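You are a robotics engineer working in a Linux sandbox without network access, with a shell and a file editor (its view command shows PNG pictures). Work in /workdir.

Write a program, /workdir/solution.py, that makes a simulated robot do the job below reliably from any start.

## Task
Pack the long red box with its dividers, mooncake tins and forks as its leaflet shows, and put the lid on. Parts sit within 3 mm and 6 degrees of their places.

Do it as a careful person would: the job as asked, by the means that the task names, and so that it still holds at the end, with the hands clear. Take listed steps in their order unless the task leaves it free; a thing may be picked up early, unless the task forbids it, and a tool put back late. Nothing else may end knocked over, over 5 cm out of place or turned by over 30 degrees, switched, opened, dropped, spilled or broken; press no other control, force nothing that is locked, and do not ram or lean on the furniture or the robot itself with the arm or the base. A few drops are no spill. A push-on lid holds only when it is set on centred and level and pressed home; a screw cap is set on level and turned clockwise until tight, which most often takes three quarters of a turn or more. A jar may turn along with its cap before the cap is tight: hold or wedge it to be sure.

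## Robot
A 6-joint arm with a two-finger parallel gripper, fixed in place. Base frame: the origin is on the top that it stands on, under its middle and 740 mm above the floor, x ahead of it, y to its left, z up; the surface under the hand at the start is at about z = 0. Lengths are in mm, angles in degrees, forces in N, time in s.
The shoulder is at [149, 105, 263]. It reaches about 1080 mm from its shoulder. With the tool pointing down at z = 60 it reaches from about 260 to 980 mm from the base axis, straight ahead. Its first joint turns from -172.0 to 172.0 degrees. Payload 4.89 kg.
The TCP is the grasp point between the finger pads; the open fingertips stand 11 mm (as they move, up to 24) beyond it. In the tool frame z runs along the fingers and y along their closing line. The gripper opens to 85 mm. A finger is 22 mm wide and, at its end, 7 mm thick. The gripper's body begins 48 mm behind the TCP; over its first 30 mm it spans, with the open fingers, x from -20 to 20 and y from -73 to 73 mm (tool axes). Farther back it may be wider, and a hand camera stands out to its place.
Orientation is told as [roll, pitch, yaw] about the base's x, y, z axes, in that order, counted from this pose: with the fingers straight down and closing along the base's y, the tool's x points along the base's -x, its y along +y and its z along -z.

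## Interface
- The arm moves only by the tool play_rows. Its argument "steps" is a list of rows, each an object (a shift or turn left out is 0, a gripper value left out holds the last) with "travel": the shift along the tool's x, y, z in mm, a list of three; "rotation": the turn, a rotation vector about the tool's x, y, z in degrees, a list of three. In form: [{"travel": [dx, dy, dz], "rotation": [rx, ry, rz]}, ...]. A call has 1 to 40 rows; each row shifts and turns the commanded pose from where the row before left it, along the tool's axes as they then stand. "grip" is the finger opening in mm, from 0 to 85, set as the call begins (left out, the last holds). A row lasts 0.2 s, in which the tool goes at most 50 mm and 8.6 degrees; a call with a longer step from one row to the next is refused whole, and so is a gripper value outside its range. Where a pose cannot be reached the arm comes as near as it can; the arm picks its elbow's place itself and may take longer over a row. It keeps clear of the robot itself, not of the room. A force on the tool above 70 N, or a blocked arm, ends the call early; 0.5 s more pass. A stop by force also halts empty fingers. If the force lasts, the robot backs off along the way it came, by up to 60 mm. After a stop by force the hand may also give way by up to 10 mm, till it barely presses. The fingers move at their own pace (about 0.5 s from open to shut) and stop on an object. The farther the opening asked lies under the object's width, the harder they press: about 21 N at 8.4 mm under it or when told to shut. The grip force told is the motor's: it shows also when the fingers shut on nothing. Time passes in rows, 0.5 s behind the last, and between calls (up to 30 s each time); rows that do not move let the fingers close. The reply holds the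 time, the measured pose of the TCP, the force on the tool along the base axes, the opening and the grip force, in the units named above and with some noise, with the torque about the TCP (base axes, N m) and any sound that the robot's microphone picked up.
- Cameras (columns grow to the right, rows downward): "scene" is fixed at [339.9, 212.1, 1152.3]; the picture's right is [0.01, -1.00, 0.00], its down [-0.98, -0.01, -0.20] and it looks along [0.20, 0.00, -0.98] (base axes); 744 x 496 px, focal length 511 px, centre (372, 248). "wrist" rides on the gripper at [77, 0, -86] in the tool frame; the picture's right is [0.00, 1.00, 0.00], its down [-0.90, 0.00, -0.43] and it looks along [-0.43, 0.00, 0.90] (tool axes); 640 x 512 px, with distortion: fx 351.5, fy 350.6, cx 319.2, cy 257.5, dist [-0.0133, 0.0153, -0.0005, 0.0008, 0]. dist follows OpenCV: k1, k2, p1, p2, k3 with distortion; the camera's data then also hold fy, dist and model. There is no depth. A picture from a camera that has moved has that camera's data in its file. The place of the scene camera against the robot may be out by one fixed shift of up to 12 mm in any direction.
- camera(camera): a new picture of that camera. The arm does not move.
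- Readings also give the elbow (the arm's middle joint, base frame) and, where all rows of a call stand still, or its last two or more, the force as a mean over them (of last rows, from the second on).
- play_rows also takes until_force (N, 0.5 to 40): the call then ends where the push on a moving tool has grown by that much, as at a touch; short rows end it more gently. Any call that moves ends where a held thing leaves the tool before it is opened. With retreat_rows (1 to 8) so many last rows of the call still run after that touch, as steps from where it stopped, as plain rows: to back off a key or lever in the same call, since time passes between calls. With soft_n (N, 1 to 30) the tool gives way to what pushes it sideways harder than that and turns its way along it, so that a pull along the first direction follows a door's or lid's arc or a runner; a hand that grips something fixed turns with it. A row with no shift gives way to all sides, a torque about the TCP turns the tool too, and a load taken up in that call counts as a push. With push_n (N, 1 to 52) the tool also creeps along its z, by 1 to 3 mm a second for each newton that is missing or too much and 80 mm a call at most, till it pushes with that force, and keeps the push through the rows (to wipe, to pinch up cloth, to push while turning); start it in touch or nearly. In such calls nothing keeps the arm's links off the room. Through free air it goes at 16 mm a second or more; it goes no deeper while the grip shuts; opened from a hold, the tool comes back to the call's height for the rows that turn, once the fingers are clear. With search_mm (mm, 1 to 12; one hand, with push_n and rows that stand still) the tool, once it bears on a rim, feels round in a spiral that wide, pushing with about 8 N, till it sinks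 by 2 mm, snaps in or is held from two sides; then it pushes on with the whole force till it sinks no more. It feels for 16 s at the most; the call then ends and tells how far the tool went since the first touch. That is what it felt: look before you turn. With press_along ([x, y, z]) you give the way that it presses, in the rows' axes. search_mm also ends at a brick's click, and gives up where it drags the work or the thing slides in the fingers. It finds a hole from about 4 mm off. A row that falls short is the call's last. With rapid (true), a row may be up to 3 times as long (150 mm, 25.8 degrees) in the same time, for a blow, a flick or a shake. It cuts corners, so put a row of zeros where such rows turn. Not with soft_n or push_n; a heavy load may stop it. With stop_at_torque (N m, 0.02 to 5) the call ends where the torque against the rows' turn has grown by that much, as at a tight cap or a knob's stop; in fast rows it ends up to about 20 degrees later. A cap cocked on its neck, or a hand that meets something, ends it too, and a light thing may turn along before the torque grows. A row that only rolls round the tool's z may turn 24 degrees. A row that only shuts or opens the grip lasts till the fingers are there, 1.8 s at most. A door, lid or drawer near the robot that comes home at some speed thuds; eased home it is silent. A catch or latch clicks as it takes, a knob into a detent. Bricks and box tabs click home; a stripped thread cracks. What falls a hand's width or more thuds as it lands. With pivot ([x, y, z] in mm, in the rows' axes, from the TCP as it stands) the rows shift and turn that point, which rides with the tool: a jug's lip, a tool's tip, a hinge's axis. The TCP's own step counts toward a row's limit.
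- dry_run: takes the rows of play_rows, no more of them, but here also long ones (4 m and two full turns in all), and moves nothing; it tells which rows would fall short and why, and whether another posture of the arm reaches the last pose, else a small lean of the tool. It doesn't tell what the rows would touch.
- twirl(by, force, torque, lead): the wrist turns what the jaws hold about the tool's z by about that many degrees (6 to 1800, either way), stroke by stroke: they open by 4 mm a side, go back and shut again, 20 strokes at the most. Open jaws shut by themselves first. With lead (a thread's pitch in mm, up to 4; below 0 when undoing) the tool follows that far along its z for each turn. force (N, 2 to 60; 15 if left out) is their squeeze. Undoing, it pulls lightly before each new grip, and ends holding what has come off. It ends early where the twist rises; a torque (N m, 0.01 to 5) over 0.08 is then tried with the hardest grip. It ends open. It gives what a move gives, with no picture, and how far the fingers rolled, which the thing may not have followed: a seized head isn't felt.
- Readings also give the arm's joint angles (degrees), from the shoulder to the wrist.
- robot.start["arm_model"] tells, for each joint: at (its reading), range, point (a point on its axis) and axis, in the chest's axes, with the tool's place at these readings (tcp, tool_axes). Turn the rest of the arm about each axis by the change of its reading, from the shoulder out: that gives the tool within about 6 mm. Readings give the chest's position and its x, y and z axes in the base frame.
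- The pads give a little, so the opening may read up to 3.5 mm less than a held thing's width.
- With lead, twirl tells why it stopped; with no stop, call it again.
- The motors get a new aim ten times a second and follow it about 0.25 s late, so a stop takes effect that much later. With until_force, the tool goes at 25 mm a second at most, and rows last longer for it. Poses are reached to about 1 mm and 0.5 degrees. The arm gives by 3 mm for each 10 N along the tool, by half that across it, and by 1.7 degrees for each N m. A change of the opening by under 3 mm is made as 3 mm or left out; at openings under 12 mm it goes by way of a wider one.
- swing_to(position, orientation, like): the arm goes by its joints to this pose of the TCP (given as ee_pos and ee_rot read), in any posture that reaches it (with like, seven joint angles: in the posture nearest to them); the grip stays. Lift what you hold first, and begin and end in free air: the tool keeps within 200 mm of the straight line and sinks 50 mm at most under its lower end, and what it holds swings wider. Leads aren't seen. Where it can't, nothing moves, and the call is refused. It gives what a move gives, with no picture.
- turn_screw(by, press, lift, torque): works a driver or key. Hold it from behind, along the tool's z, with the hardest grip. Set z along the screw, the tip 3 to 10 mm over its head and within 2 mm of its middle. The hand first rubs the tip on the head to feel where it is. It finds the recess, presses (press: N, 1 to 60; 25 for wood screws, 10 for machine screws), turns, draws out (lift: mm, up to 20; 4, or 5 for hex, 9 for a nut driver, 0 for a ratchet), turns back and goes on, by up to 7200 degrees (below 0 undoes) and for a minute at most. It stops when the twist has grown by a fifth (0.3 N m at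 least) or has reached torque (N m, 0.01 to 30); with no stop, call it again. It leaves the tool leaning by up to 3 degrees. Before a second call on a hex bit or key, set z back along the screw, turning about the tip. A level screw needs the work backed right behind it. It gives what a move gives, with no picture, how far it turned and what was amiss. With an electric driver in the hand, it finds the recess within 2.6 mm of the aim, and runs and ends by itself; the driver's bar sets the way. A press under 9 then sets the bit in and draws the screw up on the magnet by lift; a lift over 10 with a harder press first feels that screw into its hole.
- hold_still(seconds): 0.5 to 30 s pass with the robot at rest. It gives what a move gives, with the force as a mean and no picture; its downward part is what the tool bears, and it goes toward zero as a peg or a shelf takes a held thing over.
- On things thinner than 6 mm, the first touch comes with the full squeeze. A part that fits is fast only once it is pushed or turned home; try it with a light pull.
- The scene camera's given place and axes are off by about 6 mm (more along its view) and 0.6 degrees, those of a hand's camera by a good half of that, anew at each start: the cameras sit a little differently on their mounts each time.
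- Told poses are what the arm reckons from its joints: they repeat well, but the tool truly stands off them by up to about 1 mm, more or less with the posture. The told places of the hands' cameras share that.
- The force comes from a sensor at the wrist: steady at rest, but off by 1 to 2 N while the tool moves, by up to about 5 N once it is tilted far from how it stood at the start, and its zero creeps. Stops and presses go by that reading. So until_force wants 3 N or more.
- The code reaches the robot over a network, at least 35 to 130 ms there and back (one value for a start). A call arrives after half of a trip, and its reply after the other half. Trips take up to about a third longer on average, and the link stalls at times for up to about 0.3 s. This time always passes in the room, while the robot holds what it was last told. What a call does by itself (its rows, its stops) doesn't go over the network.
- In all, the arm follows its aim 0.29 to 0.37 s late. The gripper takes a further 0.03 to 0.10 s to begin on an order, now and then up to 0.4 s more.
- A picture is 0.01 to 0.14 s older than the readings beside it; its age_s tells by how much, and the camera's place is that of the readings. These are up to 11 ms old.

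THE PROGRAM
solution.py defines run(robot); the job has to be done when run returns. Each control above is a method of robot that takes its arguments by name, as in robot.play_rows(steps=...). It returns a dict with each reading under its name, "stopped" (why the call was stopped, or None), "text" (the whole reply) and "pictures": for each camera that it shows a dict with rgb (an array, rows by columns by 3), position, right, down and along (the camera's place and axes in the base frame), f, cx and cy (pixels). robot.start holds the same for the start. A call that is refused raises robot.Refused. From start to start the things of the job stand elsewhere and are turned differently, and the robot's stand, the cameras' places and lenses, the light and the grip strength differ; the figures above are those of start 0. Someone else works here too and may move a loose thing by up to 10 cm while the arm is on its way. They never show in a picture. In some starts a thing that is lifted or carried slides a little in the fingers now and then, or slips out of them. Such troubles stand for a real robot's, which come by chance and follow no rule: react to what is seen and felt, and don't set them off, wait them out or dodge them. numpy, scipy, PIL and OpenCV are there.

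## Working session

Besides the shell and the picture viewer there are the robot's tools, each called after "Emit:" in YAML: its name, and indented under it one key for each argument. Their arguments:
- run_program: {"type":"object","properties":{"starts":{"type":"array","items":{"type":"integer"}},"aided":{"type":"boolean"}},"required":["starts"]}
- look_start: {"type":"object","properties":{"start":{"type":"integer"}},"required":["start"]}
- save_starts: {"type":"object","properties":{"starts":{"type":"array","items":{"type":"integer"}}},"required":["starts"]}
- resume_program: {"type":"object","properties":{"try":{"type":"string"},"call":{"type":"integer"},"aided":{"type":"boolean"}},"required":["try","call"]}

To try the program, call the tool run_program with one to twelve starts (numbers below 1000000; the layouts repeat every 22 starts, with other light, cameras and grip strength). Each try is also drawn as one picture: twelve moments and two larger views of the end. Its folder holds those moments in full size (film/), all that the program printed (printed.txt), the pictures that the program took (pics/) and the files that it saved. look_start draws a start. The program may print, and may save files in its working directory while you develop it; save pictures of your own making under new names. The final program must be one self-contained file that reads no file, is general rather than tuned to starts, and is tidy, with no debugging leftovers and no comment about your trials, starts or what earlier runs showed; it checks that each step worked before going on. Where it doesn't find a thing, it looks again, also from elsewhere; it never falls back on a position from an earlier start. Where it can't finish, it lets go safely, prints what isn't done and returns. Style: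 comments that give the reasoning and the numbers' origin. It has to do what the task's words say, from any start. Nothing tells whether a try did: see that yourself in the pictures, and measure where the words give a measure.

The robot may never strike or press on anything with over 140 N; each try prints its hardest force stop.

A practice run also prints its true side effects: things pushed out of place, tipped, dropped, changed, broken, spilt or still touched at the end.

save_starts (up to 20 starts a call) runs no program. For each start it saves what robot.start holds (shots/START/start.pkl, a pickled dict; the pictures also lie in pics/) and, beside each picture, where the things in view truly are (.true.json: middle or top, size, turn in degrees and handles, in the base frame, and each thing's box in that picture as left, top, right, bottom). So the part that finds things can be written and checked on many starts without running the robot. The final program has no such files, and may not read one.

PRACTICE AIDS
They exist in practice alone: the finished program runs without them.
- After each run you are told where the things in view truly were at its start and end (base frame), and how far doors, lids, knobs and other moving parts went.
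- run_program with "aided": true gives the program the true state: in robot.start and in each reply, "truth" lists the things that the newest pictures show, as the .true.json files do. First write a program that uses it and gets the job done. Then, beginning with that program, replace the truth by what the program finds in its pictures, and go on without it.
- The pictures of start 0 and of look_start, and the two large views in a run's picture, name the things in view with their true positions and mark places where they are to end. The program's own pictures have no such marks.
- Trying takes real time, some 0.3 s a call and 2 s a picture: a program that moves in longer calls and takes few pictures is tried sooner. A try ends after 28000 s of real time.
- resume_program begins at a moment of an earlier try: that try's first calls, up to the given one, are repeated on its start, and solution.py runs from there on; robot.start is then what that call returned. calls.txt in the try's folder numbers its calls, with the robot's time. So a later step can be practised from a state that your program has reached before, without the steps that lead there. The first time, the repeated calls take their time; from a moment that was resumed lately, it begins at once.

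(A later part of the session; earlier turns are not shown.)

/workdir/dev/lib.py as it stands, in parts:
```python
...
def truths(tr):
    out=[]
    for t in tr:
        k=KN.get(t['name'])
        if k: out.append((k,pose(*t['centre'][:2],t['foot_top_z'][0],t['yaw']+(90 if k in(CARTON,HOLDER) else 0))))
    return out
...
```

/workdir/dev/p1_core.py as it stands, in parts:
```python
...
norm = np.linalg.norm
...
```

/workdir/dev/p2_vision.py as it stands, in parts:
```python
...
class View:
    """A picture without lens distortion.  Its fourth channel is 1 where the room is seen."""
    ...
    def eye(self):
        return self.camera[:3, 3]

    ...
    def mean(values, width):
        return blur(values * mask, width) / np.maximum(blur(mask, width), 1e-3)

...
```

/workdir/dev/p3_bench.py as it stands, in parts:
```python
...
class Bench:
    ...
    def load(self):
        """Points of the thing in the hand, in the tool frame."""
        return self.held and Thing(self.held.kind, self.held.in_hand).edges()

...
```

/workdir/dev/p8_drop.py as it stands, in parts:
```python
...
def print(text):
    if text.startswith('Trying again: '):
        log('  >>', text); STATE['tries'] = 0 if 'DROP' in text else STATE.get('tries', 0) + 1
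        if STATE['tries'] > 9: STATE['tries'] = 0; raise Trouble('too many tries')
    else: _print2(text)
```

Emit:
save_starts:
  starts: [500020,500021,500022,500023,500024,500025,500026,500027,500028,500029,500030,500031,500032,500033,500034,500035,500036,500037,500038,500039]

```text
shots/500020: start.pkl, pics/000_scene.true.json, pics/000_wrist.true.json
shots/500021: start.pkl, pics/000_scene.true.json, pics/000_wrist.true.json
shots/500022: start.pkl, pics/000_scene.true.json, pics/000_wrist.true.json
shots/500023: start.pkl, pics/000_scene.true.json, pics/000_wrist.true.json
shots/500024: start.pkl, pics/000_scene.true.json, pics/000_wrist.true.json
shots/500025: start.pkl, pics/000_scene.true.json, pics/000_wrist.true.json
shots/500026: start.pkl, pics/000_scene.true.json, pics/000_wrist.true.json
shots/500027: start.pkl, pics/000_scene.true.json, pics/000_wrist.true.json
shots/500028: start.pkl, pics/000_scene.true.json, pics/000_wrist.true.json
shots/500029: start.pkl, pics/000_scene.true.json, pics/000_wrist.true.json
shots/500030: start.pkl, pics/000_scene.true.json, pics/000_wrist.true.json
shots/500031: start.pkl, pics/000_scene.true.json, pics/000_wrist.true.json
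shots/500032: start.pkl, pics/000_scene.true.json, pics/000_wrist.true.json
shots/500033: start.pkl, pics/000_scene.true.json, pics/000_wrist.true.json
shots/500034: start.pkl, pics/000_scene.true.json, pics/000_wrist.true.json
shots/500035: start.pkl, pics/000_scene.true.json, pics/000_wrist.true.json
shots/500036: start.pkl, pics/000_scene.true.json, pics/000_wrist.true.json
shots/500037: start.pkl, pics/000_scene.true.json, pics/000_wrist.true.json
shots/500038: start.pkl, pics/000_scene.true.json, pics/000_wrist.true.json
shots/500039: start.pkl, pics/000_scene.true.json, pics/000_wrist.true.json
```

Emit:
save_starts:
  starts: [500040,500041,500042,500043,500044,500045,500046,500047,500048,500049,500050,500051,500052,500053,500054,500055,500056,500057,500058,500059]

```text
shots/500040: start.pkl, pics/000_scene.true.json, pics/000_wrist.true.json
shots/500041: start.pkl, pics/000_scene.true.json, pics/000_wrist.true.json
shots/500042: start.pkl, pics/000_scene.true.json, pics/000_wrist.true.json
shots/500043: start.pkl, pics/000_scene.true.json, pics/000_wrist.true.json
shots/500044: start.pkl, pics/000_scene.true.json, pics/000_wrist.true.json
shots/500045: start.pkl, pics/000_scene.true.json, pics/000_wrist.true.json
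shots/500046: start.pkl, pics/000_scene.true.json, pics/000_wrist.true.json
shots/500047: start.pkl, pics/000_scene.true.json, pics/000_wrist.true.json
shots/500048: start.pkl, pics/000_scene.true.json, pics/000_wrist.true.json
shots/500049: start.pkl, pics/000_scene.true.json, pics/000_wrist.true.json
shots/500050: start.pkl, pics/000_scene.true.json, pics/000_wrist.true.json
shots/500051: start.pkl, pics/000_scene.true.json, pics/000_wrist.true.json
shots/500052: start.pkl, pics/000_scene.true.json, pics/000_wrist.true.json
shots/500053: start.pkl, pics/000_scene.true.json, pics/000_wrist.true.json
shots/500054: start.pkl, pics/000_scene.true.json, pics/000_wrist.true.json
shots/500055: start.pkl, pics/000_scene.true.json, pics/000_wrist.true.json
shots/500056: start.pkl, pics/000_scene.true.json, pics/000_wrist.true.json
shots/500057: start.pkl, pics/000_scene.true.json, pics/000_wrist.true.json
shots/500058: start.pkl, pics/000_scene.true.json, pics/000_wrist.true.json
shots/500059: start.pkl, pics/000_scene.true.json, pics/000_wrist.true.json
```

```bash
cd /workdir/dev; cat > sc.py <<'E'
from lib import *
import os
rows=[]
for s in sorted(map(int,os.listdir('../shots'))):
    st=pickle.load(open(f'../shots/{s}/start.pkl','rb'))
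    tr=json.load(open(f'../shots/{s}/pics/000_scene.true.json'))
    tr=tr if isinstance(tr,list) else tr['things']
    T=truths(tr)
    c=np.mean([f[:2,3] for k,f in T],0)
    v=View(st['pictures']['scene'])
    m=v.eye-v.camera[:3,2]*v.eye[2]/v.camera[2,2]
    el=np.degrees(np.arcsin(-v.camera[2,2]))
    d=v.camera[:3,2]; 
    # height of the axis over the centre
    t=((c-v.eye[:2])@d[:2])/(d[:2]@d[:2]); near=v.eye+t*d
    rows.append((s%22,s,f"{s%22:2d} {s:6d} n={len(T):2d} el={el:3.0f} h={v.eye[2]:4.0f} c={c.round().astype(int)} m={m[:2].round().astype(int)} d={norm(m[:2]-c):3.0f} ee={np.int32(st['ee_pos'])} de={norm(np.array(st['ee_pos'][:2])-c):3.0f} side={norm(near[:2]-c):3.0f} z={near[2]:4.0f}"))
for r in sorted(rows): print(r[2])
E
python sc.py
```

```text
 0      0 n=15 el= 78 h=1152 c=[602 138] m=[578 213] d= 79 ee=[ 509 -205  298] de=355 side= 76 z=-110
 0     22 n=15 el= 48 h=1142 c=[602 138] m=[616  80] d= 60 ee=[603   8 286] de=129 side= 16 z=  64
 0 500016 n=15 el= 71 h=1430 c=[602 138] m=[542 158] d= 63 ee=[553 293 296] de=163 side= 42 z=-136
 0 500038 n=16 el= 73 h=1122 c=[583 120] m=[585 183] d= 63 ee=[ 478 -143  284] de=283 side= 59 z= -71
 1      1 n=15 el= 66 h=1054 c=[664 183] m=[595 144] d= 79 ee=[587 136 248] de= 89 side= 63 z= 108
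 1     23 n=15 el= 78 h=1112 c=[664 183] m=[619 114] d= 83 ee=[ 568 -180  325] de=376 side= 81 z=  80
 1 500017 n=16 el= 65 h=1054 c=[648 166] m=[651 128] d= 38 ee=[379 237 287] de=278 side=  3 z=  82
 1 500039 n=16 el= 80 h=1101 c=[648 167] m=[575 244] d=106 ee=[487 -98 239] de=310 side= 14 z=-571
 2      2 n=15 el= 75 h=1120 c=[618  82] m=[588 131] d= 57 ee=[ 612 -161  242] de=243 side=  5 z=-206
 2 500018 n=15 el= 84 h=1144 c=[618  81] m=[520 180] d=139 ee=[ 473 -292  269] de=401 side= 29 z=-1269
 2 500040 n=16 el= 34 h= 644 c=[602  66] m=[576  77] d= 28 ee=[500   6 300] de=117 side= 27 z=  -5
 3      3 n=16 el= 70 h=1069 c=[636 211] m=[646 265] d= 55 ee=[506  17 267] de=233 side=  1 z=-151
 3 500019 n=15 el= 80 h=1123 c=[650 230] m=[634 243] d= 21 ee=[ 440 -105  330] de=396 side=  6 z=-111
 3 500041 n=15 el= 83 h=1131 c=[650 229] m=[619 282] d= 61 ee=[636 -30 322] de=260 side=  3 z=-477
 4      4 n=16 el= 76 h=1111 c=[ 460 -364] m=[ 506 -332] d= 56 ee=[ 160 -506  266] de=332 side= 32 z=-183
 4 500020 n=15 el= 74 h=1111 c=[ 481 -363] m=[ 500 -350] d= 23 ee=[557 121 342] de=491 side= 12 z= -68
 4 500042 n=16 el= 83 h=1120 c=[ 460 -364] m=[ 475 -223] d=142 ee=[ 147 -463  239] de=328 side=  7 z=-1239
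 5      5 n=16 el= 29 h= 516 c=[ 311 -352] m=[ 276 -284] d= 76 ee=[ 226 -441  262] de=123 side= 54 z=  30
 5 500021 n=15 el= 78 h=1128 c=[ 318 -381] m=[ 314 -408] d= 27 ee=[ 218 -471  251] de=134 side= 26 z= -33
 5 500043 n=15 el= 80 h=1114 c=[ 314 -329] m=[ 236 -340] d= 79 ee=[615 -17 283] de=434 side= 16 z=-434
 6      6 n=15 el= 40 h= 666 c=[406  88] m=[442  94] d= 36 ee=[323 416 322] de=340 side= 36 z=  -3
 6 500000 n=16 el= 75 h=1101 c=[416  67] m=[485  73] d= 69 ee=[ 513 -122  304] de=213 side= 62 z= 111
 6 500022 n=15 el= 43 h= 904 c=[446  57] m=[488   1] d= 70 ee=[ 580 -102  312] de=209 side= 35 z= -56
 6 500044 n=15 el= 48 h= 788 c=[406  88] m=[394  72] d= 20 ee=[312 307 267] de=239 side= 19 z=  -7
 7      7 n=15 el= 84 h=1130 c=[306 574] m=[220 581] d= 87 ee=[500 306 343] de=331 side=  0 z=-821
 7 500001 n=15 el= 77 h=1084 c=[306 574] m=[233 660] d=113 ee=[ 27 518 320] de=284 side= 30 z=-464
 7 500023 n=15 el= 75 h=1082 c=[306 574] m=[206 612] d=108 ee=[411 460 324] de=154 side= 25 z=-386
 7 500045 n=15 el= 78 h=1104 c=[306 574] m=[251 692] d=130 ee=[-93 544 253] de=400 side=113 z=-309
 8      8 n=15 el= 75 h=1423 c=[ 597 -297] m=[ 601 -206] d= 91 ee=[ 327 -500  337] de=338 side= 21 z=-321
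 8 500002 n=16 el= 68 h=1394 c=[ 574 -294] m=[ 639 -276] d= 68 ee=[ 487 -140  287] de=177 side= 68 z=  -8
 8 500024 n=15 el= 75 h=1095 c=[ 597 -297] m=[ 618 -228] d= 72 ee=[461 121 312] de=440 side= 22 z=-255
 8 500046 n=16 el= 71 h=1062 c=[ 574 -294] m=[ 630 -243] d= 76 ee=[ 404 -333  336] de=174 side=  5 z=-223
 9      9 n=16 el= 68 h=1023 c=[650 151] m=[619 202] d= 60 ee=[565 -65 241] de=233 side=  4 z=-150
 9     75 n=15 el= 77 h=1069 c=[667 166] m=[585 198] d= 87 ee=[ 518 -141  325] de=342 side= 20 z=-363
 9 500003 n=15 el= 67 h=1032 c=[667 166] m=[669 137] d= 29 ee=[ 484 -168  318] de=381 side= 28 z=  18
 9 500025 n=16 el= 70 h=1050 c=[650 151] m=[604 152] d= 46 ee=[444 159 303] de=206 side= 46 z=  14
 9 500047 n=15 el= 77 h=1078 c=[667 166] m=[623 205] d= 58 ee=[589  64 247] de=128 side= 24 z=-239
10     10 n=16 el= 80 h=1138 c=[ 554 -355] m=[ 601 -284] d= 85 ee=[ 336 -473  245] de=247 side= 62 z=-325
10 500004 n=16 el= 69 h=1431 c=[ 554 -355] m=[ 564 -400] d= 46 ee=[ 379 -387  302] de=177 side= 31 z=  86
10 500026 n=15 el= 69 h=1098 c=[ 574 -353] m=[ 587 -395] d= 43 ee=[ 169 -491  333] de=427 side= 12 z= 106
10 500048 n=15 el= 75 h=1123 c=[ 574 -354] m=[ 621 -361] d= 47 ee=[ 488 -162  320] de=209 side= 46 z= -40
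11     11 n=15 el= 78 h=1137 c=[ 536 -315] m=[ 616 -309] d= 80 ee=[ 165 -484  273] de=407 side= 77 z=-108
11 500005 n=15 el= 80 h=1145 c=[ 536 -316] m=[ 631 -294] d= 97 ee=[536 119 335] de=435 side= 96 z= -62
11 500027 n=16 el= 70 h=1111 c=[ 514 -318] m=[ 576 -371] d= 81 ee=[ 415 -306  284] de=100 side= 80 z=  45
11 500049 n=15 el= 64 h=1071 c=[ 536 -315] m=[ 527 -362] d= 48 ee=[ 244 -555  272] de=378 side= 25 z=  84
12     12 n=16 el= 73 h=1104 c=[570  57] m=[558  63] d= 13 ee=[493 137 267] de=110 side=  4 z= -39
12 500006 n=15 el= 45 h= 814 c=[589  69] m=[577  10] d= 60 ee=[400 258 278] de=267 side=  3 z=  61
12 500028 n=15 el= 72 h=1120 c=[589  69] m=[627  56] d= 40 ee=[416 492 260] de=457 side=  3 z= 124
12 500050 n=16 el= 77 h=1123 c=[570  57] m=[563  75] d= 20 ee=[447  51 312] de=122 side=  9 z= -74
13     13 n=15 el= 66 h=1079 c=[ 553 -331] m=[ 587 -326] d= 34 ee=[569 -41 299] de=290 side= 21 z= -61
13 500007 n=13 el= 71 h=1113 c=[ 607 -319] m=[ 622 -311] d= 17 ee=[ 553 -273  309] de= 70 side= 10 z= -42
13 500029 n=15 el= 73 h=1107 c=[ 553 -331] m=[ 623 -234] d=119 ee=[ 285 -524  324] de=330 side= 73 z=-300
13 500051 n=15 el= 76 h=1128 c=[ 553 -331] m=[ 593 -211] d=126 ee=[ 206 -570  275] de=422 side= 60 z=-440
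14     14 n=15 el= 80 h=1098 c=[616 164] m=[543 218] d= 90 ee=[ 453 -154  264] de=357 side= 11 z=-533
14 500008 n=15 el= 69 h=1385 c=[616 163] m=[612 130] d= 33 ee=[566 147 265] de= 52 side=  8 z=  82
14 500030 n=15 el= 78 h=1097 c=[616 163] m=[582 191] d= 44 ee=[593  -4 275] de=170 side= 25 z=-169
14 500052 n=15 el= 75 h=1090 c=[616 164] m=[622 163] d=  6 ee=[ 435 -186  274] de=394 side=  6 z=   9
15     15 n=14 el= 78 h=1075 c=[ 586 -302] m=[ 679 -268] d= 99 ee=[ 532 -233  278] de= 86 side= 98 z=  71
15 500009 n=15 el= 72 h=1052 c=[ 562 -308] m=[ 666 -293] d=105 ee=[ 277 -457  244] de=322 side= 93 z= 151
15 500031 n=15 el= 71 h=1029 c=[ 562 -308] m=[ 614 -293] d= 54 ee=[ 343 -547  326] de=325 side= 20 z=-146
15 500053 n=15 el= 72 h=1381 c=[ 562 -308] m=[ 592 -308] d= 30 ee=[ 508 -349  285] de= 68 side= 27 z= -36
16     16 n=15 el= 43 h= 792 c=[390 497] m=[426 463] d= 50 ee=[453 253 267] de=252 side=  4 z=  46
16     38 n=15 el= 45 h= 835 c=[390 497] m=[385 511] d= 14 ee=[161 596 273] de=249 side=  9 z=  11
16     60 n=15 el= 35 h= 661 c=[390 497] m=[429 432] d= 76 ee=[391 320 323] de=177 side=  6 z=  52
16     82 n=15 el= 11 h= 378 c=[390 497] m=[819  -8] d=663 ee=[304 565 319] de=110 side= 19 z= 125
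16    104 n=14 el= 70 h=1445 c=[400 522] m=[379 533] d= 23 ee=[ 55 621 243] de=358 side=  2 z= -64
16    126 n=16 el= 71 h=1145 c=[386 475] m=[402 490] d= 22 ee=[411 188 248] de=288 side= 11 z=  57
16 500010 n=15 el= 76 h=1162 c=[390 497] m=[376 477] d= 24 ee=[180 527 300] de=211 side= 18 z= -63
16 500032 n=15 el= 46 h= 815 c=[390 497] m=[395 485] d= 13 ee=[304 461 338] de= 93 side=  2 z=  13
16 500054 n=16 el= 41 h= 773 c=[386 475] m=[437 436] d= 65 ee=[421 186 344] de=291 side= 16 z=  54
17     17 n=15 el= 75 h=1049 c=[585 181] m=[577 263] d= 82 ee=[ 557 -133  318] de=316 side=  1 z=-295
17 500011 n=16 el= 73 h=1402 c=[570 166] m=[645 211] d= 88 ee=[552 138 280] de= 32 side= 83 z=  93
17 500033 n=15 el= 68 h=1066 c=[585 181] m=[607 203] d= 31 ee=[312 559 262] de=466 side= 15 z=  67
17 500055 n=16 el= 77 h=1079 c=[570 166] m=[596 213] d= 54 ee=[465 -97 303] de=283 side= 48 z=-103
18     18 n=15 el= 65 h=1049 c=[321 484] m=[322 408] d= 76 ee=[-22 551 246] de=350 side= 36 z= 148
18 500012 n=15 el= 68 h=1057 c=[321 484] m=[242 414] d=106 ee=[258 435 342] de= 79 side=103 z=  61
18 500034 n=15 el= 72 h=1092 c=[321 484] m=[262 380] d=120 ee=[503 219 239] de=321 side=102 z= 197
18 500056 n=15 el= 48 h=1136 c=[321 484] m=[301 364] d=122 ee=[568 303 302] de=306 side= 77 z= 107
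19     19 n=15 el= 77 h=1100 c=[ 581 -275] m=[ 554 -213] d= 68 ee=[ 444 -436  297] de=211 side= 28 z=-272
19 500013 n=15 el= 78 h=1117 c=[ 581 -275] m=[ 573 -257] d= 20 ee=[404 161 249] de=471 side= 13 z= -71
19 500035 n=15 el= 77 h=1109 c=[ 581 -275] m=[ 571 -271] d= 11 ee=[619 127 291] de=404 side= 11 z=   0
19 500057 n=15 el= 75 h=1101 c=[ 581 -275] m=[ 566 -254] d= 27 ee=[ 489 -374  245] de=135 side= 20 z= -68
20     20 n=16 el= 42 h= 787 c=[ 454 -356] m=[ 470 -361] d= 17 ee=[ 204 -412  333] de=256 side= 15 z=  -6
20     86 n=15 el= 66 h=1113 c=[ 478 -356] m=[ 520 -425] d= 81 ee=[ 532 -279  249] de= 93 side= 18 z= 178
20 500014 n=15 el= 78 h=1162 c=[ 478 -356] m=[ 464 -296] d= 61 ee=[ 594 -118  318] de=264 side= 17 z=-288
20 500036 n=15 el= 72 h=1476 c=[ 478 -356] m=[ 487 -368] d= 16 ee=[ 545 -241  290] de=132 side=  3 z=  48
20 500058 n=15 el= 70 h=1131 c=[ 478 -356] m=[ 515 -380] d= 44 ee=[ 243 -529  278] de=292 side= 41 z=  42
21     21 n=16 el= 76 h=1073 c=[577 127] m=[548 132] d= 29 ee=[489 -62 295] de=209 side= 24 z= -69
21 500015 n=15 el= 79 h=1077 c=[593 144] m=[551 156] d= 44 ee=[556  79 291] de= 74 side= 13 z=-217
21 500037 n=15 el= 68 h=1033 c=[593 144] m=[600  85] d= 59 ee=[443 442 338] de=334 side= 16 z= 141
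21 500059 n=15 el= 67 h=1341 c=[593 144] m=[573 119] d= 32 ee=[491 287 265] de=176 side= 31 z=  23
```

```bash
cd /workdir/dev; sed -n 1,330p p4_job.py
```

```text
# --------------------------------------------------------------------------
# Grips and places
# --------------------------------------------------------------------------

class Grip:
    """A way of taking a part, with all the holds (tool poses in the part's frame) that it allows."""

    LEANS = 0, 6, -6, 12, -12, 20, -20, 30, -30, 40, -40

    def __init__(self, openings, tips, offsets=(0,), yaws=(0, 180), leans=LEANS, rolls=(0,),
                 bases=(np.eye(4),), twists=(0,)):
        """openings holds the part's width between the pads, and the openings asked to come, to hold and
        to let go.  The hand comes down the z of a base, till its tips are at that height.  offsets,
        yaws, leans and rolls are where along the part and how turned it may be; twists are how far
        the shutting fingers may turn the part about its lower edge."""
        self.width, self.wide, self.tight, self.loose = openings
        choices = list(itertools.product(bases, offsets, yaws, leans, rolls, twists))
        # The hand leans about its closing line, which lowers one corner of the 22 mm pads.
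        # Rolled, it has to reach deeper for its upper finger to bear.
        self.holds = np.array([base @ pose(0, 0, tips + 11 * np.sin(np.radians(abs(lean))) - abs(roll) / 4, yaw)
                               @ pose(-offset, pitch=lean, roll=roll) @ DOWN @ pose(z=-fingertip(self.width))
                               for base, offset, yaw, lean, roll, _ in choices])
        self.aims = np.array([pose(y=-np.sign(twist), roll=twist) for *_, twist in choices]) @ self.holds
        # Held off its middle, a part is apt to swing in the fingers; a roll or twist is the last resort.
        self.cost = np.array([0.15 * abs(offset) + 40 * bool(roll) + 2 * abs(twist)
                              for _, offset, _, _, roll, twist in choices])


# Tins and carton are held by the part that stands above the box's rim.  The carton cracks in a
# full grip, so it gets 2.5 mm of squeeze, about 7 N.
BESIDE_NOTCH = [*range(-45, -16, 4), *range(17, 46, 4)]
GRIPS = {**dict.fromkeys(TINS, Grip((51, 68, 41, 58), 30.5, yaws=np.arange(0, 360, 7.5))),
         LONG: Grip((3, 18, 0, 13), 11, range(0, 101, 5)),
         SHORT: Grip((3, 18, 0, 13), 11, BESIDE_NOTCH),
         CARTON: Grip((24, 40, 21.5, 33), 25, range(-48, 49, 12), rolls=(0, 12, -12, 20, -20)),
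         LID: Grip((28, 50, 15, 45), 45, yaws=(90, 270))}
# How far a part may sit off in the fingers.  A held divider is seen edge-on, which shows neither
# its height nor its slope.
IN_HAND = {**dict.fromkeys(TINS, (3, 3, 3, 4, 4, 4)),
           **dict.fromkeys((LONG, SHORT), (3, 1, FIXED, FIXED, FIXED, 0.4)),
           CARTON: (3, 1, 3, FIXED, 4, 1), LID: (2, 2, 2, 3, 2, 3)}
# How far above its seat a part may be let go; the others have to be right down.
DROPS = {**dict.fromkeys(TINS, 2), CARTON: 7}

# A fallen tin is taken round its middle, as deep as there is room for, or else by its ends.
ROUND_TIN = Grip((51, 57, 41, 62), 0, yaws=(0,), leans=(0,), bases=[
    pose(z=21, yaw=yaw, pitch=pitch) @ pose(z=-depth)
    for yaw in range(0, 360, 20) for pitch in range(-165, 181, 15) for depth in (8, 2, -3)])
ROUND_TIN.cost += np.tile((0, 10, 30), len(ROUND_TIN.cost) // 3)
BY_ITS_ENDS = Grip((42, 48, 32, 54), 7, yaws=(90, 270), bases=[pose(z=21, yaw=yaw, pitch=90) for yaw in (-20, 0, 20)])
# A divider or carton that lies flat is taken by its long edges, with the fingertips right down.
BY_ITS_EDGES = {kind: Grip(openings, tips, offsets, leans=leans,
                           bases=[pose(z=kind.size[2] / 2, roll=roll) for roll in (-90, 90)])
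                for kind, openings, tips, offsets, leans in (
                    (LONG, (26, 34, 17, 36), 0, range(-112, 113, 16), (0, 15, -15, 30, -30)),
                    (SHORT, (26, 34, 17, 36), 0, range(-60, 61, 12), (0, 15, -15, 30, -30)),
                    (CARTON, (38, 46, 35.5, 50), -4, (-48, 48), Grip.LEANS))}
# Where there is room under a flat divider, the hand comes in aslant and lifts it into its usual hold.
# The shutting fingers push it out by up to 12 mm, so they start right down at its foot.
SCOOPS = {kind: Grip((3, 44, 0, 13), 1, offsets, leans=(0, 12, -12), twists=(-40, -30, -20, 20, 30, 40))
          for kind, offsets in ((LONG, range(-100, 101, 20)), (SHORT, (-45, -35, -20, 20, 35, 45)))}

# The leaflet's steps, with each part's place in the box's frame, whose +x end is the fork bay.
# The main bay's middle is at x = -16, and its cells are 64.5 by 66.2 mm apart.
COLUMNS = -16 + 64.5 * np.array([-1.5, -0.5, 0.5, 1.5])
DIVIDERS = [(LONG, pose(-16, 0, FLOOR))] + [(SHORT, pose(-16 + 64.5 * notch, 0, FLOOR, 90)) for notch in (-1, 0, 1)]
CONTENTS = [(tin, pose(COLUMNS[column], 33.1 * row, FLOOR)) for tin, column, row in (
    (GOLD, 2, 1), (GOLD, 1, -1), (RED, 3, 1), (RED, 0, -1),
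    (BLUE, 0, 1), (BLUE, 3, -1), (GREEN, 1, 1), (GREEN, 2, -1))] + [(CARTON, pose(129, 0, FLOOR, 90))]
# Each stage hides the one before, which is therefore inspected once more as a whole.
STAGES = DIVIDERS, CONTENTS, [(LID, pose(z=12))]


def ways(kind, place):
    """A divider fits both ways round."""
    return [place, place @ pose(yaw=180)] if isinstance(kind, Divider) else [place]


def laid(kind, spot, roll):
    """The frame of a part that is rolled so far and rests on the spot, a level frame under its middle."""
    frame = spot @ pose(roll=roll) @ pose(z=-kind.size[2] / 2)
    return shifted(frame, z=spot[2, 3] - Thing(kind, frame).corners()[:, 2].min())


def backed(tools, distance, is_aslant):
    """The tool poses drawn back: straight up, or else along the fingers."""
    return tools @ pose(z=-distance) if is_aslant else shifted(tools, z=distance)


class Planner:
    """Chooses how a part is taken and where it goes next."""

    def __init__(self, bench):
        self.bench, self.kin = bench, bench.arm.kin

    def room(self, thing, tools, opening):
        """Clearance from the box or holder and their contents, and from everything else."""
        bench = self.bench
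        exact = [other for other in bench.things if other is not thing
                 and (other.kind in (BOX, HOLDER) or other.position[2] > 3)]
        return [clearance(self.kin, tools, opening, solids) for solids in
                ([solid for other in exact for solid in other.solids()], bench.solids(exact + [thing]))]

    def effort(self, thing, tools, opening, distances, is_aslant=False):
        """The cost of working at each tool pose and so far back from it; infinite where there is no room."""
        cost = np.full(len(tools), np.inf)
        # Within 15 degrees of level, the hand would lie on the table.
        steep = tools[:, 2, 2] < -0.26
        exact, rough = np.min([self.room(thing, backed(tools[steep], distance, is_aslant), opening)
                               for distance in distances], 0)
        cost[steep] = np.where((exact > 0.8) & (rough > 0), self.bench.strain(tools[steep])
                               + 2 * np.maximum(18 - rough, 0) + 2 * np.maximum(2.5 - exact, 0), np.inf)
        return cost

    def skew(self, kind, holds):
        """How far from straight down the camera sees a held divider's end, in degrees.

        A divider has 1.4 mm of end play.  Seen from straight above, its end shows
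        where it is, however high it sits in the fingers.
        """
        cameras = holds @ self.bench.camera
        sight = kind.size * [0.5, 0, 1] * np.sign(holds[:, :3, 0] + [0, 0, 2]) - cameras[:, :3, 3]
        seen = np.einsum('ni,nij->nj', sight, cameras[:, :3, :3])
        return np.where(seen[:, 1] > -0.66 * seen[:, 2],
                        np.degrees(np.arctan2(np.abs(sight[:, 0]), -sight[:, 2])), np.inf)

    def taking(self, thing, grip, frame):
        """The cost of each of the grip's holds, with the part lying at that frame."""
        cost = grip.cost + self.effort(thing, frame @ grip.aims, grip.wide, (0, 16, 32, 50), thing.has_fallen)
        if grip.width == 3:
            cost += self.skew(thing.kind, grip.holds)
        # Whatever spoilt an earlier try, glare or something in the way, may spare another hold.
        return cost + sum(8 * are_alike(grip.holds, hold, 20) for hold in thing.tried)

    def choose(self, thing, grip, goals, is_for_box):
        """The cost and the number of the best hold, and the goal that it suits; None if none does."""
        if thing is self.bench.held:
            holds, cost = inv(thing.in_hand)[None], np.where([grip is thing.grip], 0, np.inf)
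        else:
            holds, cost = grip.holds, self.taking(thing, grip, thing.frame)
        if is_for_box:
            # What is held askew is too uncertain for the box.
            cost[np.abs(holds[:, 2, 1]) > 0.17] = np.inf
        numbers = np.flatnonzero(cost < np.inf)
        goals = list(goals) if len(numbers) else []
        # The fingers may stop short in the box; on open ground, the touch is felt for.
        heights = DROPS.get(thing.kind, 0) if is_for_box else 2, 30, 60
        costs = np.array([cost[numbers] + self.effort(thing, goal @ holds[numbers], grip.loose, heights)
                          for goal in goals])
        if not np.any(costs < np.inf):
            return None
        goal, hold = np.unravel_index(costs.argmin(), costs.shape)
        return costs.min(), numbers[hold], goals[goal]

    def pick(self, things, places):
        """Which of some like parts takes the first of their places, so that all of them go in with ease."""
        def cost(thing, place):
            choice = self.choose(thing, *next(self.options(thing, place)))
            return 500 if choice is None else choice[0]

        return things[linear_sum_assignment([[cost(thing, place) for thing in things] for place in places])[1][0]]

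    def on_the_table(self, thing, roll=0):
        """Places on the open table between the things, in easy reach, for a change of grip."""
        bench, origin = self.bench, self.kin.origin
        x, y = np.meshgrid(*[np.arange(-450, 451, 20)] * 2)
        spots = bench.box.position * (1, 1, 0) + np.column_stack([x.ravel(), y.ravel(), np.zeros(x.size)])
        sides = ConvexHull(np.vstack([other.corners() for other in bench.things]
                                     + [other.origin[:3, 3] for other in bench.things])[:, :2]).equations
        spots = spots[(spots[:, :2] @ sides[:, :2].T + sides[:, 2]).max(1) < -25]
        room = np.min([solid.distance(spots + (0, 0, z)) for z in (5, 45, 90)
                       for solid in bench.solids([thing]) + FIXED_SOLIDS[1:]], 0)
        room[BOX.covers(apply(inv(bench.box.frame), spots))] = 0
        room -= thing.kind.size[0] / 2
        reach = norm(spots[:, :2] - origin[:2], axis=1)
        cost = (4 * np.maximum(55 - room, 0) + np.maximum(np.abs(reach - 570) - 200, 0)
                + 0.1 * norm(spots - thing.position, axis=1))
        for spot in spots[room > 15][np.argsort(cost[room > 15])[:12:4]]:
            yield from (laid(thing.kind, pose(*spot, yaw), roll) for yaw in range(0, 360, 45))
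        if thing.kind is LID:
            yield thing.origin

    def on_a_tin(self, thing, rolls):
        """Places on top of a tin with room round the part; there the hand can get under its end."""
        tins = [tin for tin in self.bench.things if tin.kind in TINS and not tin.has_fallen]
        solids = self.bench.solids([thing])
        for tin in sorted(tins, key=lambda tin: abs(self.kin.radius(tin.position) - 600))[:3]:
            for yaw, roll in itertools.product(range(0, 360, 30), rolls):
                frame = laid(thing.kind, pose(*tin.position + (0, 0, 42), yaw) @ pose(6), roll)
                points = Thing(thing.kind, shifted(frame, z=8)).edges()
                if min(solid.distance(points).min() for solid in solids) > 6:
                    yield frame

    def for_scooping(self, thing):
        """The places on a tin from which a flat divider is scooped up best."""
        frames = list(self.on_a_tin(thing, (-90, 90)))
        costs = np.array([self.taking(thing, SCOOPS[thing.kind], frame).min() for frame in frames])
        yield from (frames[number] for number in np.argsort(costs)[:16] if costs[number] < costs.min() + 25)

    def options(self, thing, place):
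        """Grips with the goals that they can serve and whether those lie in the box, the most direct first."""
        kind = thing.kind
        in_box = [self.bench.box.frame @ way for way in ways(kind, place)]
        if isinstance(kind, Divider):
            yield GRIPS[kind], in_box, True
            if thing.has_fallen:
                yield SCOOPS[kind], in_box, True
                yield BY_ITS_EDGES[kind], self.for_scooping(thing), False
            return
        # The print of a fallen part is read once it stands on the table again.
        if not thing.has_fallen:
            yield GRIPS[kind], in_box, True
        yield ROUND_TIN if thing.has_fallen and kind.is_round else GRIPS[kind], self.on_the_table(thing), False
        if thing.has_fallen and kind.is_round:
            yield from ((grip, self.on_the_table(thing, 90), False) for grip in (ROUND_TIN, BY_ITS_ENDS))
        if thing.has_fallen and kind is CARTON:
            # Let go within 32 degrees of upright, the carton settles on its base.
            yield BY_ITS_EDGES[kind], self.on_a_tin(thing, (-20, 20)), False

    def plan(self, thing, place):
        """The grip, the hold's number, the goal and whether that is in the box; None if nothing suits."""
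        for grip, goals, is_for_box in self.options(thing, place):
            choice = self.choose(thing, grip, goals, is_for_box)
            if choice is not None:
                return grip, *choice[1:], is_for_box
        return None

    def stroke(self, thing, starts, shift):
        """Of the places for the shut fingertips, the tool pose with most room along the shift, or None."""
        tools = np.array([pose(*start, yaw) @ pose(z=11 * np.sin(np.radians(abs(lean))), pitch=lean) @ DOWN
                          @ pose(z=-fingertip(0)) for start, yaw in starts for lean in (0, 15, -15, 30, -30)])
        cost = np.max([self.effort(thing, shifted(tools, *share * shift), 0, (2, 30)) for share in (0, 0.5, 1)], 0)
        return tools[cost.argmin()] if cost.min() < np.inf else None

    def ways_out(self, thing):
        """Level shifts that are free for a fallen part, first those that let a grip get at it soonest."""
        grip = ROUND_TIN if thing.kind.is_round else BY_ITS_EDGES.get(thing.kind, GRIPS[thing.kind])
        solids, points, found = self.bench.solids([thing]), thing.edges() + (0, 0, 2), []
        for bearing in range(0, 360, 30):
            for length in range(4, 61, 4):
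                shift = apply(pose(yaw=bearing), (length, 0, 0))
                if min(solid.distance(points + shift).min() for solid in solids) < -0.5:
                    break
                if length in (4, 8, 16, 32, 60):
                    cost = min(self.taking(thing, grip, shifted(thing.frame, *shift)).min(), 500)
                    cost += 60 * sum(earlier @ shift > 0.8 * length * norm(earlier) for earlier in thing.dragged)
                    found.append((cost + 0.5 * abs(length - 25), shift))
        return [shift for _, shift in sorted(found, key=lambda each: each[0])]


# --------------------------------------------------------------------------
# The job
# --------------------------------------------------------------------------

class Packer:
    TRIES = 12

    def __init__(self, robot):
        self.bench = Bench(robot)
        self.arm, self.planner = self.bench.arm, Planner(self.bench)
        self.done = []              # the parts that are packed, each with its place
        self.is_shaken = False      # something has fallen since the dividers were inspected

    # ----- handling

    def follow(self, tin):
        """Measures a tin on its side once more from just above it, as it may still have been rolling."""
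        frame, quality = FALLEN[tin.kind].refine([self.bench.look().balance()], tin.frame, (16, 12, 8, 5, 3, 2),
                                                 self.bench.screens(tin), FIXED)
        shift = (frame - tin.frame)[:2, 3]
        if quality > Fallen.GOOD and norm(shift) > 3:
            tin.frame = shifted(tin.frame, *shift)

    def take(self, thing, grip, number):
        """Grips the thing and lifts it clear."""
        bench, arm, aim = self.bench, self.arm, grip.aims[number]
        thing.tried.append(grip.holds[number])
        # A fallen part's place is less sure, so the fingers open wider where there is room.  Not so for
        # a flat divider: the tips come forward as they shut, and would jam on what it lies on.
        is_flat = grip is BY_ITS_EDGES[LONG] or grip is BY_ITS_EDGES[SHORT]
        spares = (20, 10, 4) if thing.has_fallen and not is_flat else ()
        deepest = (thing.frame @ aim @ pose(z=-4))[None]
        arm.grip(grip.wide + next((spare for spare in spares
                                   if min(self.planner.room(thing, deepest, grip.wide + spare)) > 3), 0))
        bench.travel(backed(thing.frame @ aim, 50, thing.has_fallen))
        if not thing.has_fallen and not bench.confirm(thing, bench.look()):
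            raise Trouble(f'the {thing.kind} is not where it was')
        if thing.kind.is_round and abs(thing.frame[2, 2]) < 0.3:
            self.follow(thing)
        target = thing.frame @ aim
        arm.settle(backed(target, 26, thing.has_fallen))
        # To bite a flat divider's 3 mm edges, the tips go on till they touch what it lies on.
        arm.feel(target @ pose(z=5 * is_flat), 2 if is_flat else 3)
        if (inv(target) @ arm.tool)[2, 3] < -2.5:
            raise Trouble(f'the fingers met something on their way to the {thing.kind}')
        arm.grip(grip.tight)
        # The pads give, so the opening may read up to 3.5 mm less than the width.
        if not max(grip.width - 4, 1.5) < arm.opening < grip.width + 2.5:
            raise Trouble(f'the fingers did not shut on the {thing.kind}')
        bench.held, thing.grip, thing.in_hand = thing, grip, inv(grip.holds[number])
        thing.in_hand[2, 3] += (inv(arm.tool) @ target)[2, 3]
        if not thing.has_fallen:
            thing.origin = thing.frame
        # A slow lift clears the box's rim, or as much as the robot's overhanging plate allows.
        lifts = np.array([shifted(arm.tool, z=height) for height in range(32, 8, -4)])
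        arm.move(lifts[(clearance(arm.kin, lifts, grip.width, [], bench.load()) > 4).argmax()], 6)
        if thing.has_fallen and grip.width == 3:
            self.level(thing)

    def let_go(self, thing, frame):
        self.arm.grip(thing.grip.loose)
        self.bench.held, thing.frame = None, frame
        # A hand that isn't upright may have a finger under the part.
        is_aslant = abs(self.arm.tool[2, 1]) > 0.4
        self.arm.move(backed(self.arm.tool, 40, is_aslant), 8)

    def set_down(self, thing, goal):
        """Lowers the held thing till it touches, at a goal outside the box, and lets go."""
        target = goal @ inv(thing.in_hand)
        self.bench.travel(shifted(target, z=30))
        # It may sit higher or lower in the fingers than is known, but they have to stay off the table.
        lows = np.array([shifted(target, z=height) for height in range(-8, 3)])
        self.arm.feel(lows[(clearance(self.arm.kin, lows, thing.grip.width, []) > 0).argmax()], 3)
        self.arm.move(shifted(self.arm.tool, z=1))
        thing.has_fallen = tilt_of(goal) > 1 or goal[2, 3] > 1 or thing.has_fallen and thing.kind.is_round
        self.let_go(thing, goal)

    def drag(self, thing):
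```

```bash
cd /workdir/dev; sed -n 331,650p p4_job.py
```

```text
        """Draws a fallen part that no grip can get at toward open ground, under the shut fingertips."""
        arm, top = self.arm, thing.middle + (0, 0, np.abs(thing.frame[2, 1:3]) @ thing.kind.size[1:] / 2)
        starts = [(top + along * thing.frame[:3, 0], yaw_of(thing.frame) + turn) for turn in range(0, 360, 45)
                  for along in ([0] if thing.kind.is_round else thing.kind.size[0] * np.array([0, -0.2, 0.2]))]
        for shift in self.planner.ways_out(thing)[:20]:
            tool = self.planner.stroke(thing, starts, shift)
            if tool is not None:
                arm.grip(0)
                self.bench.travel(shifted(tool, z=30))
                thing.dragged.append(shift)
                if not arm.feel(shifted(tool, z=-10), 3):
                    # The rubber pads grip better than the table does.
                    arm.play([arm.tool] * 4 + list(line(arm.tool, shifted(arm.tool, *shift), 3)),
                             push_n=5, press_along=(-arm.tool[2, :3]).tolist())
                    thing.frame = shifted(thing.frame, *shift)
                arm.move(shifted(arm.tool, z=40), 8)
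                return
        raise Trouble(f'the {thing.kind} cannot be reached')

    def in_hand(self, thing):
        """Measures how the thing sits in the fingers; returns the view, or None if it didn't show."""
        view = self.bench.look(past_load=False)
        pad = apply(inv(thing.in_hand), (0, 0, 15))
        # It may have slid down by more than a fit can follow.
        slides = [0] if isinstance(thing.kind, Divider) else [0, 5, 10]
        frame, quality, error = max((fit(thing.kind, [view], shifted(thing.frame, z=-slide),
                                         IN_HAND[thing.kind], (16, 12, 8, 5, 3, 2, 2), pivot=pad)
                                     for slide in slides), key=lambda found: found[1])
        if quality < Kind.STILL_THERE or error[0] > 1:
            return None
        thing.frame, thing.in_hand = frame, inv(self.arm.tool) @ frame
        view.hide(thing.corners())
        return view

    def hover(self, thing, place, aside=0, turn=0):
        """Takes the held thing over its place, or as far as can be to the camera's side of it."""
        bench = self.bench
        # From higher up, the box's ends show beside the lid.
        tool = shifted(bench.box.frame @ place @ pose(yaw=turn) @ inv(thing.in_hand),
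                       z=85 if thing.kind is LID else 62)
        tools = np.array([shifted(tool, *share * aside * tool[:2, 0]) for share in (1, 0.7, 0.4, 0)])
        room = clearance(self.arm.kin, tools, self.arm.opening, bench.solids(), bench.load())
        bench.travel(tools[np.minimum(room, Arm.MARGIN + 2).argmax()])

    def line_up(self, thing, place):
        """Measures the held thing and the box from over the place; returns the tool pose that seats it."""
        bench, is_divider = self.bench, isinstance(thing.kind, Divider)
        # A divider's end shows best against the box's dark floor, and the lid has to leave part
        # of the box in sight.  A turn takes the glare off a print.
        for turn in (0, 30, -30):
            self.hover(thing, place, -33 * (is_divider or thing.kind is LID), turn)
            view = self.in_hand(thing)
            if view is not None:
                break
        else:
            if is_divider:
                self.level(thing)
            else:
                self.put_aside(thing)
            raise Trouble(f'the {thing.kind} does not show in the hand')
        if is_divider:
            self.hover(thing, place, 40)
            view = bench.look()
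        if not bench.confirm(bench.box, view):
            self.find_box(thing)
            self.hover(thing, place)
        return bench.box.frame @ place @ inv(thing.in_hand)

    def put_aside(self, thing):
        """Sets the held thing down on the open table, or else where it came from."""
        choice = self.planner.choose(thing, thing.grip, self.planner.on_the_table(thing), False)
        self.set_down(thing, thing.origin if choice is None else choice[2])

    def find_box(self, thing):
        """Takes a better look at the box with a thing in the hand; only the lid is too big for that."""
        box, before = self.bench.box, self.bench.box.frame
        if thing.kind is LID:
            self.set_down(thing, thing.origin)
        self.bench.locate(box)
        if thing.kind is LID or gap(before, box.frame)[0] > 3:
            raise Trouble('the box was not where it had been')

    def level(self, thing):
        """Stands a held divider on two of the box's walls and takes it anew, level and at a known height."""
        bench, arm = self.bench, self.arm
        pad = apply(inv(thing.in_hand), (0, 0, fingertip(3)))
        # The long one spans the box at a slant; a short one spans a corner, with the pads in between.
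        if thing.kind is LONG:
            rests = [pose(z=34, yaw=yaw) @ pose(x) for yaw in (45, 135, 225, 315) for x in (0, -20, 20)]
        else:
            rests = [pose(118 * end, 39 * side, 34, turn - 45 * end * side) @ pose(-np.clip(pad[0], -20, 20))
                     for end in (-1, 1) for side in (-1, 1) for turn in (0, 180)]
        rests = bench.box.frame @ np.array(rests)
        tools = shifted(rests @ inv(thing.in_hand), z=12 - pad[2])
        cost = self.planner.effort(thing, tools, thing.grip.loose, (0, 40))
        if cost.min() == np.inf:
            return
        rest, target = rests[cost.argmin()], tools[cost.argmin()]
        bench.travel(shifted(target, z=45))
        # It takes some 12 N to swing it level in the pads; the walls are hard, so this goes slowly.
        if arm.feel(shifted(target, z=-14), 1.5, 13):
            raise Trouble(f'the {thing.kind} did not come to rest on the box')
        arm.grip(thing.grip.loose)
        arm.feel(target, 3)
        arm.grip(thing.grip.tight)
        thing.in_hand = inv(arm.tool) @ rest
        if arm.opening < 1.5:
            raise Trouble(f'the {thing.kind} fell off the box')
        arm.move(shifted(arm.tool, z=20), 8)

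    def thread(self, thing, target):
        """Gets a divider's ends inside the box's walls; returns the tool pose that seats it from there.

        It has only 1 mm of end play.  So one end dips in first, 3 mm short of its wall, and
        slides up against that; the other end, 12 mm higher, is then sure to clear its own.
        """
        arm, length, rim = self.arm, thing.kind.size[0], BOX.size[2] - FLOOR
        # The end that is farther from the pads leads, as that one may have sagged.
        side = -np.sign(apply(inv(thing.in_hand), (0, 0, 15))[0])
        end = pose(side * length / 2, 0, 5)

        def dipped(along, depth, rise):
            return (target @ thing.in_hand @ pose(side * along, 0, rim - depth) @ end
                    @ pose(pitch=side * np.degrees(rise / length)) @ inv(thing.in_hand @ end))

        steps = np.array([dipped(-3, -10, 12), dipped(-3, 5, 12), dipped(1, 5, 12), dipped(1, 5, 0)])
        if np.isnan(arm.kin.joints(steps)).any():
            return target
        arm.settle(steps[0])
        if arm.feel(steps[1], 2):
            arm.move(steps[2], 2)
            arm.feel(steps[3], 2)
        return dipped(0.5, rim, 0)

    def put(self, thing, place):
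        """Sets the held thing in its place in the box and lets go."""
        bench, arm = self.bench, self.arm
        target = self.line_up(thing, place)
        # Where the fingers would meet the box first, they stop short and the part drops home.
        steps = np.array([shifted(target, z=height) for height in range(20)])
        short = (self.planner.room(thing, steps, thing.grip.loose)[0] > 1).argmax()
        arm.move(shifted(target, z=55), 25)
        if isinstance(thing.kind, Divider):
            target = self.thread(thing, target)
        else:
            arm.settle(shifted(target, z=34))
        # What has to be right down is felt onto its seat.  A tin would shift under that push.
        arm.feel(shifted(target, z=short or (-0.5 if thing.kind in DROPS else -4)), 2)
        if arm.tool[2, 3] - target[2, 3] - short > 2.5:
            arm.move(shifted(target, z=62), 8)
            if isinstance(thing.kind, Divider):
                self.level(thing)
            else:
                # Nothing but a divider that has been turned can be in a cell's way.
                self.is_shaken = True
            raise Trouble(f'the {thing.kind} caught on something')
        if thing.kind is LID:
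            # The arm gives by 3 mm for each 10 N, so this presses the lid home.
            arm.feel(shifted(target, z=-10), 2, 15)
            arm.move(target)
        thing.has_fallen = False
        self.let_go(thing, bench.box.frame @ place)

    def square(self, thing, turn):
        """Turns a short divider back about its notch, with the shut fingers in a cell that it has swung into."""
        arm, right = self.arm, thing.frame @ pose(yaw=-turn)
        # The fingers start in the cell's middle, and bear 11 mm from theirs.
        for end in (-1, 1):
            side = end * np.sign(turn)
            starts = [(apply(right, (44 * end, 32 * side, 18)), yaw_of(right) + yaw) for yaw in (0, 180)]
            shift = -21 * side * right[:3, 1]
            tool = self.planner.stroke(thing, starts, shift)
            if tool is not None:
                arm.grip(0)
                self.bench.travel(shifted(tool, z=45))
                if arm.feel(tool, 3):
                    arm.feel(shifted(tool, *shift), 2)
                    arm.move(shifted(arm.tool, *-shift / 4), 5)
                    thing.frame = right
                arm.move(shifted(arm.tool, z=45), 8)
                return

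    def recover(self):
        """Gets the hand clear after a step that failed."""
        bench, arm = self.bench, self.arm
        thing, stop = bench.held, str(arm.reply['stopped'])
        if 'blocked' in stop or 'passed its limit' in stop or 'out of reach' in arm.reply['text']:
            bench.bumps.append(arm.tool)
        if thing is not None and ('left the tool' in stop or arm.opening < max(thing.grip.width - 4, 1.5)):
            # The arm stops some 70 mm past where the part slipped out.
            frame = arm.tool @ thing.in_hand
            back = (thing.origin - frame)[:2, 3]
            thing.frame = pose(*frame[:2, 3] + back * min(0.5, 70 / (norm(back) + 1)), 0, yaw_of(frame))
            bench.held, thing.has_fallen, self.is_shaken = None, True, True
        if bench.held is None:
            arm.grip(min(arm.opening + 10, 85))
            if abs(arm.tool[2, 1]) > 0.4:
                arm.play(line(arm.tool, backed(arm.tool, 40, True), 8))
        arm.play(line(arm.tool, shifted(arm.tool, z=np.clip(130 - arm.tool[2, 3], 0, 60)), 8))

    # ----- the steps

    def error(self, thing, place):
        """How far a thing's middle is from its place in the box, in mm and degrees.

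        The long divider counts by its ends, which have to stand between the box's ribs.
        """
        spots = [pose(x, 0, thing.kind.size[2] / 2) for x in ((-127, 127) if thing.kind is LONG else (0,))]
        return min((max(gap(thing.frame @ spot, self.bench.box.frame @ way @ spot) for spot in spots)
                    for way in ways(thing.kind, place)), key=lambda error: error[1])

    def is_placed(self, thing, place, view):
        bench = self.bench
        if view is None or self.error(thing, place)[0] > 20:
            return False
        bench.confirm(bench.box, view)
        # A divider was felt to reach the floor, but its foot may have slid sideways.
        spread = (0.5, 3, FIXED, 6, FIXED, 2) if isinstance(thing.kind, Divider) else RESTING
        if thing.kind is CARTON:
            spread = 10, 10, 5, FIXED, 5, 10
        frame, quality, _ = fit(thing.kind, [view], thing.frame, spread, (5, 3, 2, 2), bench.screens(thing))
        distance, angle = self.error(Thing(thing.kind, frame), place)
        print(f'{thing.kind}: {distance:.1f} mm and {angle:.1f} degrees from its place')
        return quality > thing.kind.GOOD and distance < 2.2 and angle < 4

    def inspect_dividers(self):
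        """Only their notches hold the short dividers, so a part that falls on one can turn it."""
        bench, self.is_shaken = self.bench, False
        shorts = [(thing, place) for thing, place in self.done if thing.kind is SHORT]
        for _ in range(3 if shorts else 0):
            view, is_square = bench.locate(bench.box), True
            for thing, place in shorts:
                right = bench.box.frame @ place
                frame, quality, _ = max((fit(SHORT, [view], right @ pose(yaw=turn), (0.5, 1, FIXED, 2, FIXED, 4),
                                             (7, 4, 3, 2), bench.screens(thing)) for turn in range(-28, 29, 4)),
                                        key=lambda found: found[1])
                turn = yaw_of(inv(right) @ frame)
                if quality > Plain.GOOD and abs(turn) > 3.5:
                    thing.frame, is_square = frame, False
                    self.square(thing, turn)
            if is_square:
                return

    def pack(self, thing, place):
        """Brings a part to its place; returns the view that shows it there."""
        bench = self.bench
        for _ in range(self.TRIES):
            try:
                if bench.held is None:
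                    view = bench.locate(thing)
                    if self.is_shaken and not thing.has_fallen:
                        self.inspect_dividers()
                    if self.is_placed(thing, place, view):
                        return view
                plan = self.planner.plan(thing, place)
                if plan is None and thing.has_fallen and bench.held is None:
                    self.drag(thing)
                    continue
                if plan is None:
                    raise Trouble(f'no grip suits the {thing.kind}')
                grip, number, goal, is_for_box = plan
                if bench.held is None:
                    self.take(thing, grip, number)
                if is_for_box:
                    self.put(thing, inv(bench.box.frame) @ goal)
                else:
                    self.set_down(thing, goal)
            except Trouble as trouble:
                print(f'Trying again: {trouble}')
                self.recover()
        raise Trouble(f'the {thing.kind} could not be put in its place')

    def survey(self):
        for _ in range(3):
            try:
                return self.bench.survey()
            except Trouble as trouble:
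                print(f'Trying again: {trouble}')
                self.recover()
        raise Trouble('the table could not be surveyed')

    def run(self):
        bench = self.bench
        self.survey()
        for stage in STAGES:
            for number, (kind, place) in enumerate(stage):
                thing = self.planner.pick([thing for thing in bench.all(kind) if thing not in dict(self.done)],
                                          [later for like, later in stage[number:] if like is kind])
                view = self.pack(thing, place)
                self.done.append((thing, place))
            # A later part may have shifted an earlier one.
            for thing, place in self.done[-len(stage):-1]:
                if not self.is_placed(thing, place, view):
                    view = self.pack(thing, place)

    def give_up(self):
        """Sets down what is still held, right below the hand if need be, and lifts the hand clear."""
        bench, arm = self.bench, self.arm
        if bench.held is not None:
            try:
                self.put_aside(bench.held)
            except Trouble:
                with contextlib.suppress(Trouble):
                    arm.feel(shifted(arm.tool, z=-arm.tool[2, 3]), 3)
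                bench.held = None
        self.recover()


def run(robot):
    packer = Packer(robot)
    try:
        packer.run()
        print('The box is packed and its lid is on.')
    except (Trouble, robot.Refused) as trouble:
        packer.give_up()
        left = [kind for stage in STAGES for kind, _ in stage][len(packer.done):]
        print(f"Not done: {trouble}. Still to pack: {', '.join(map(str, left))}.")
```

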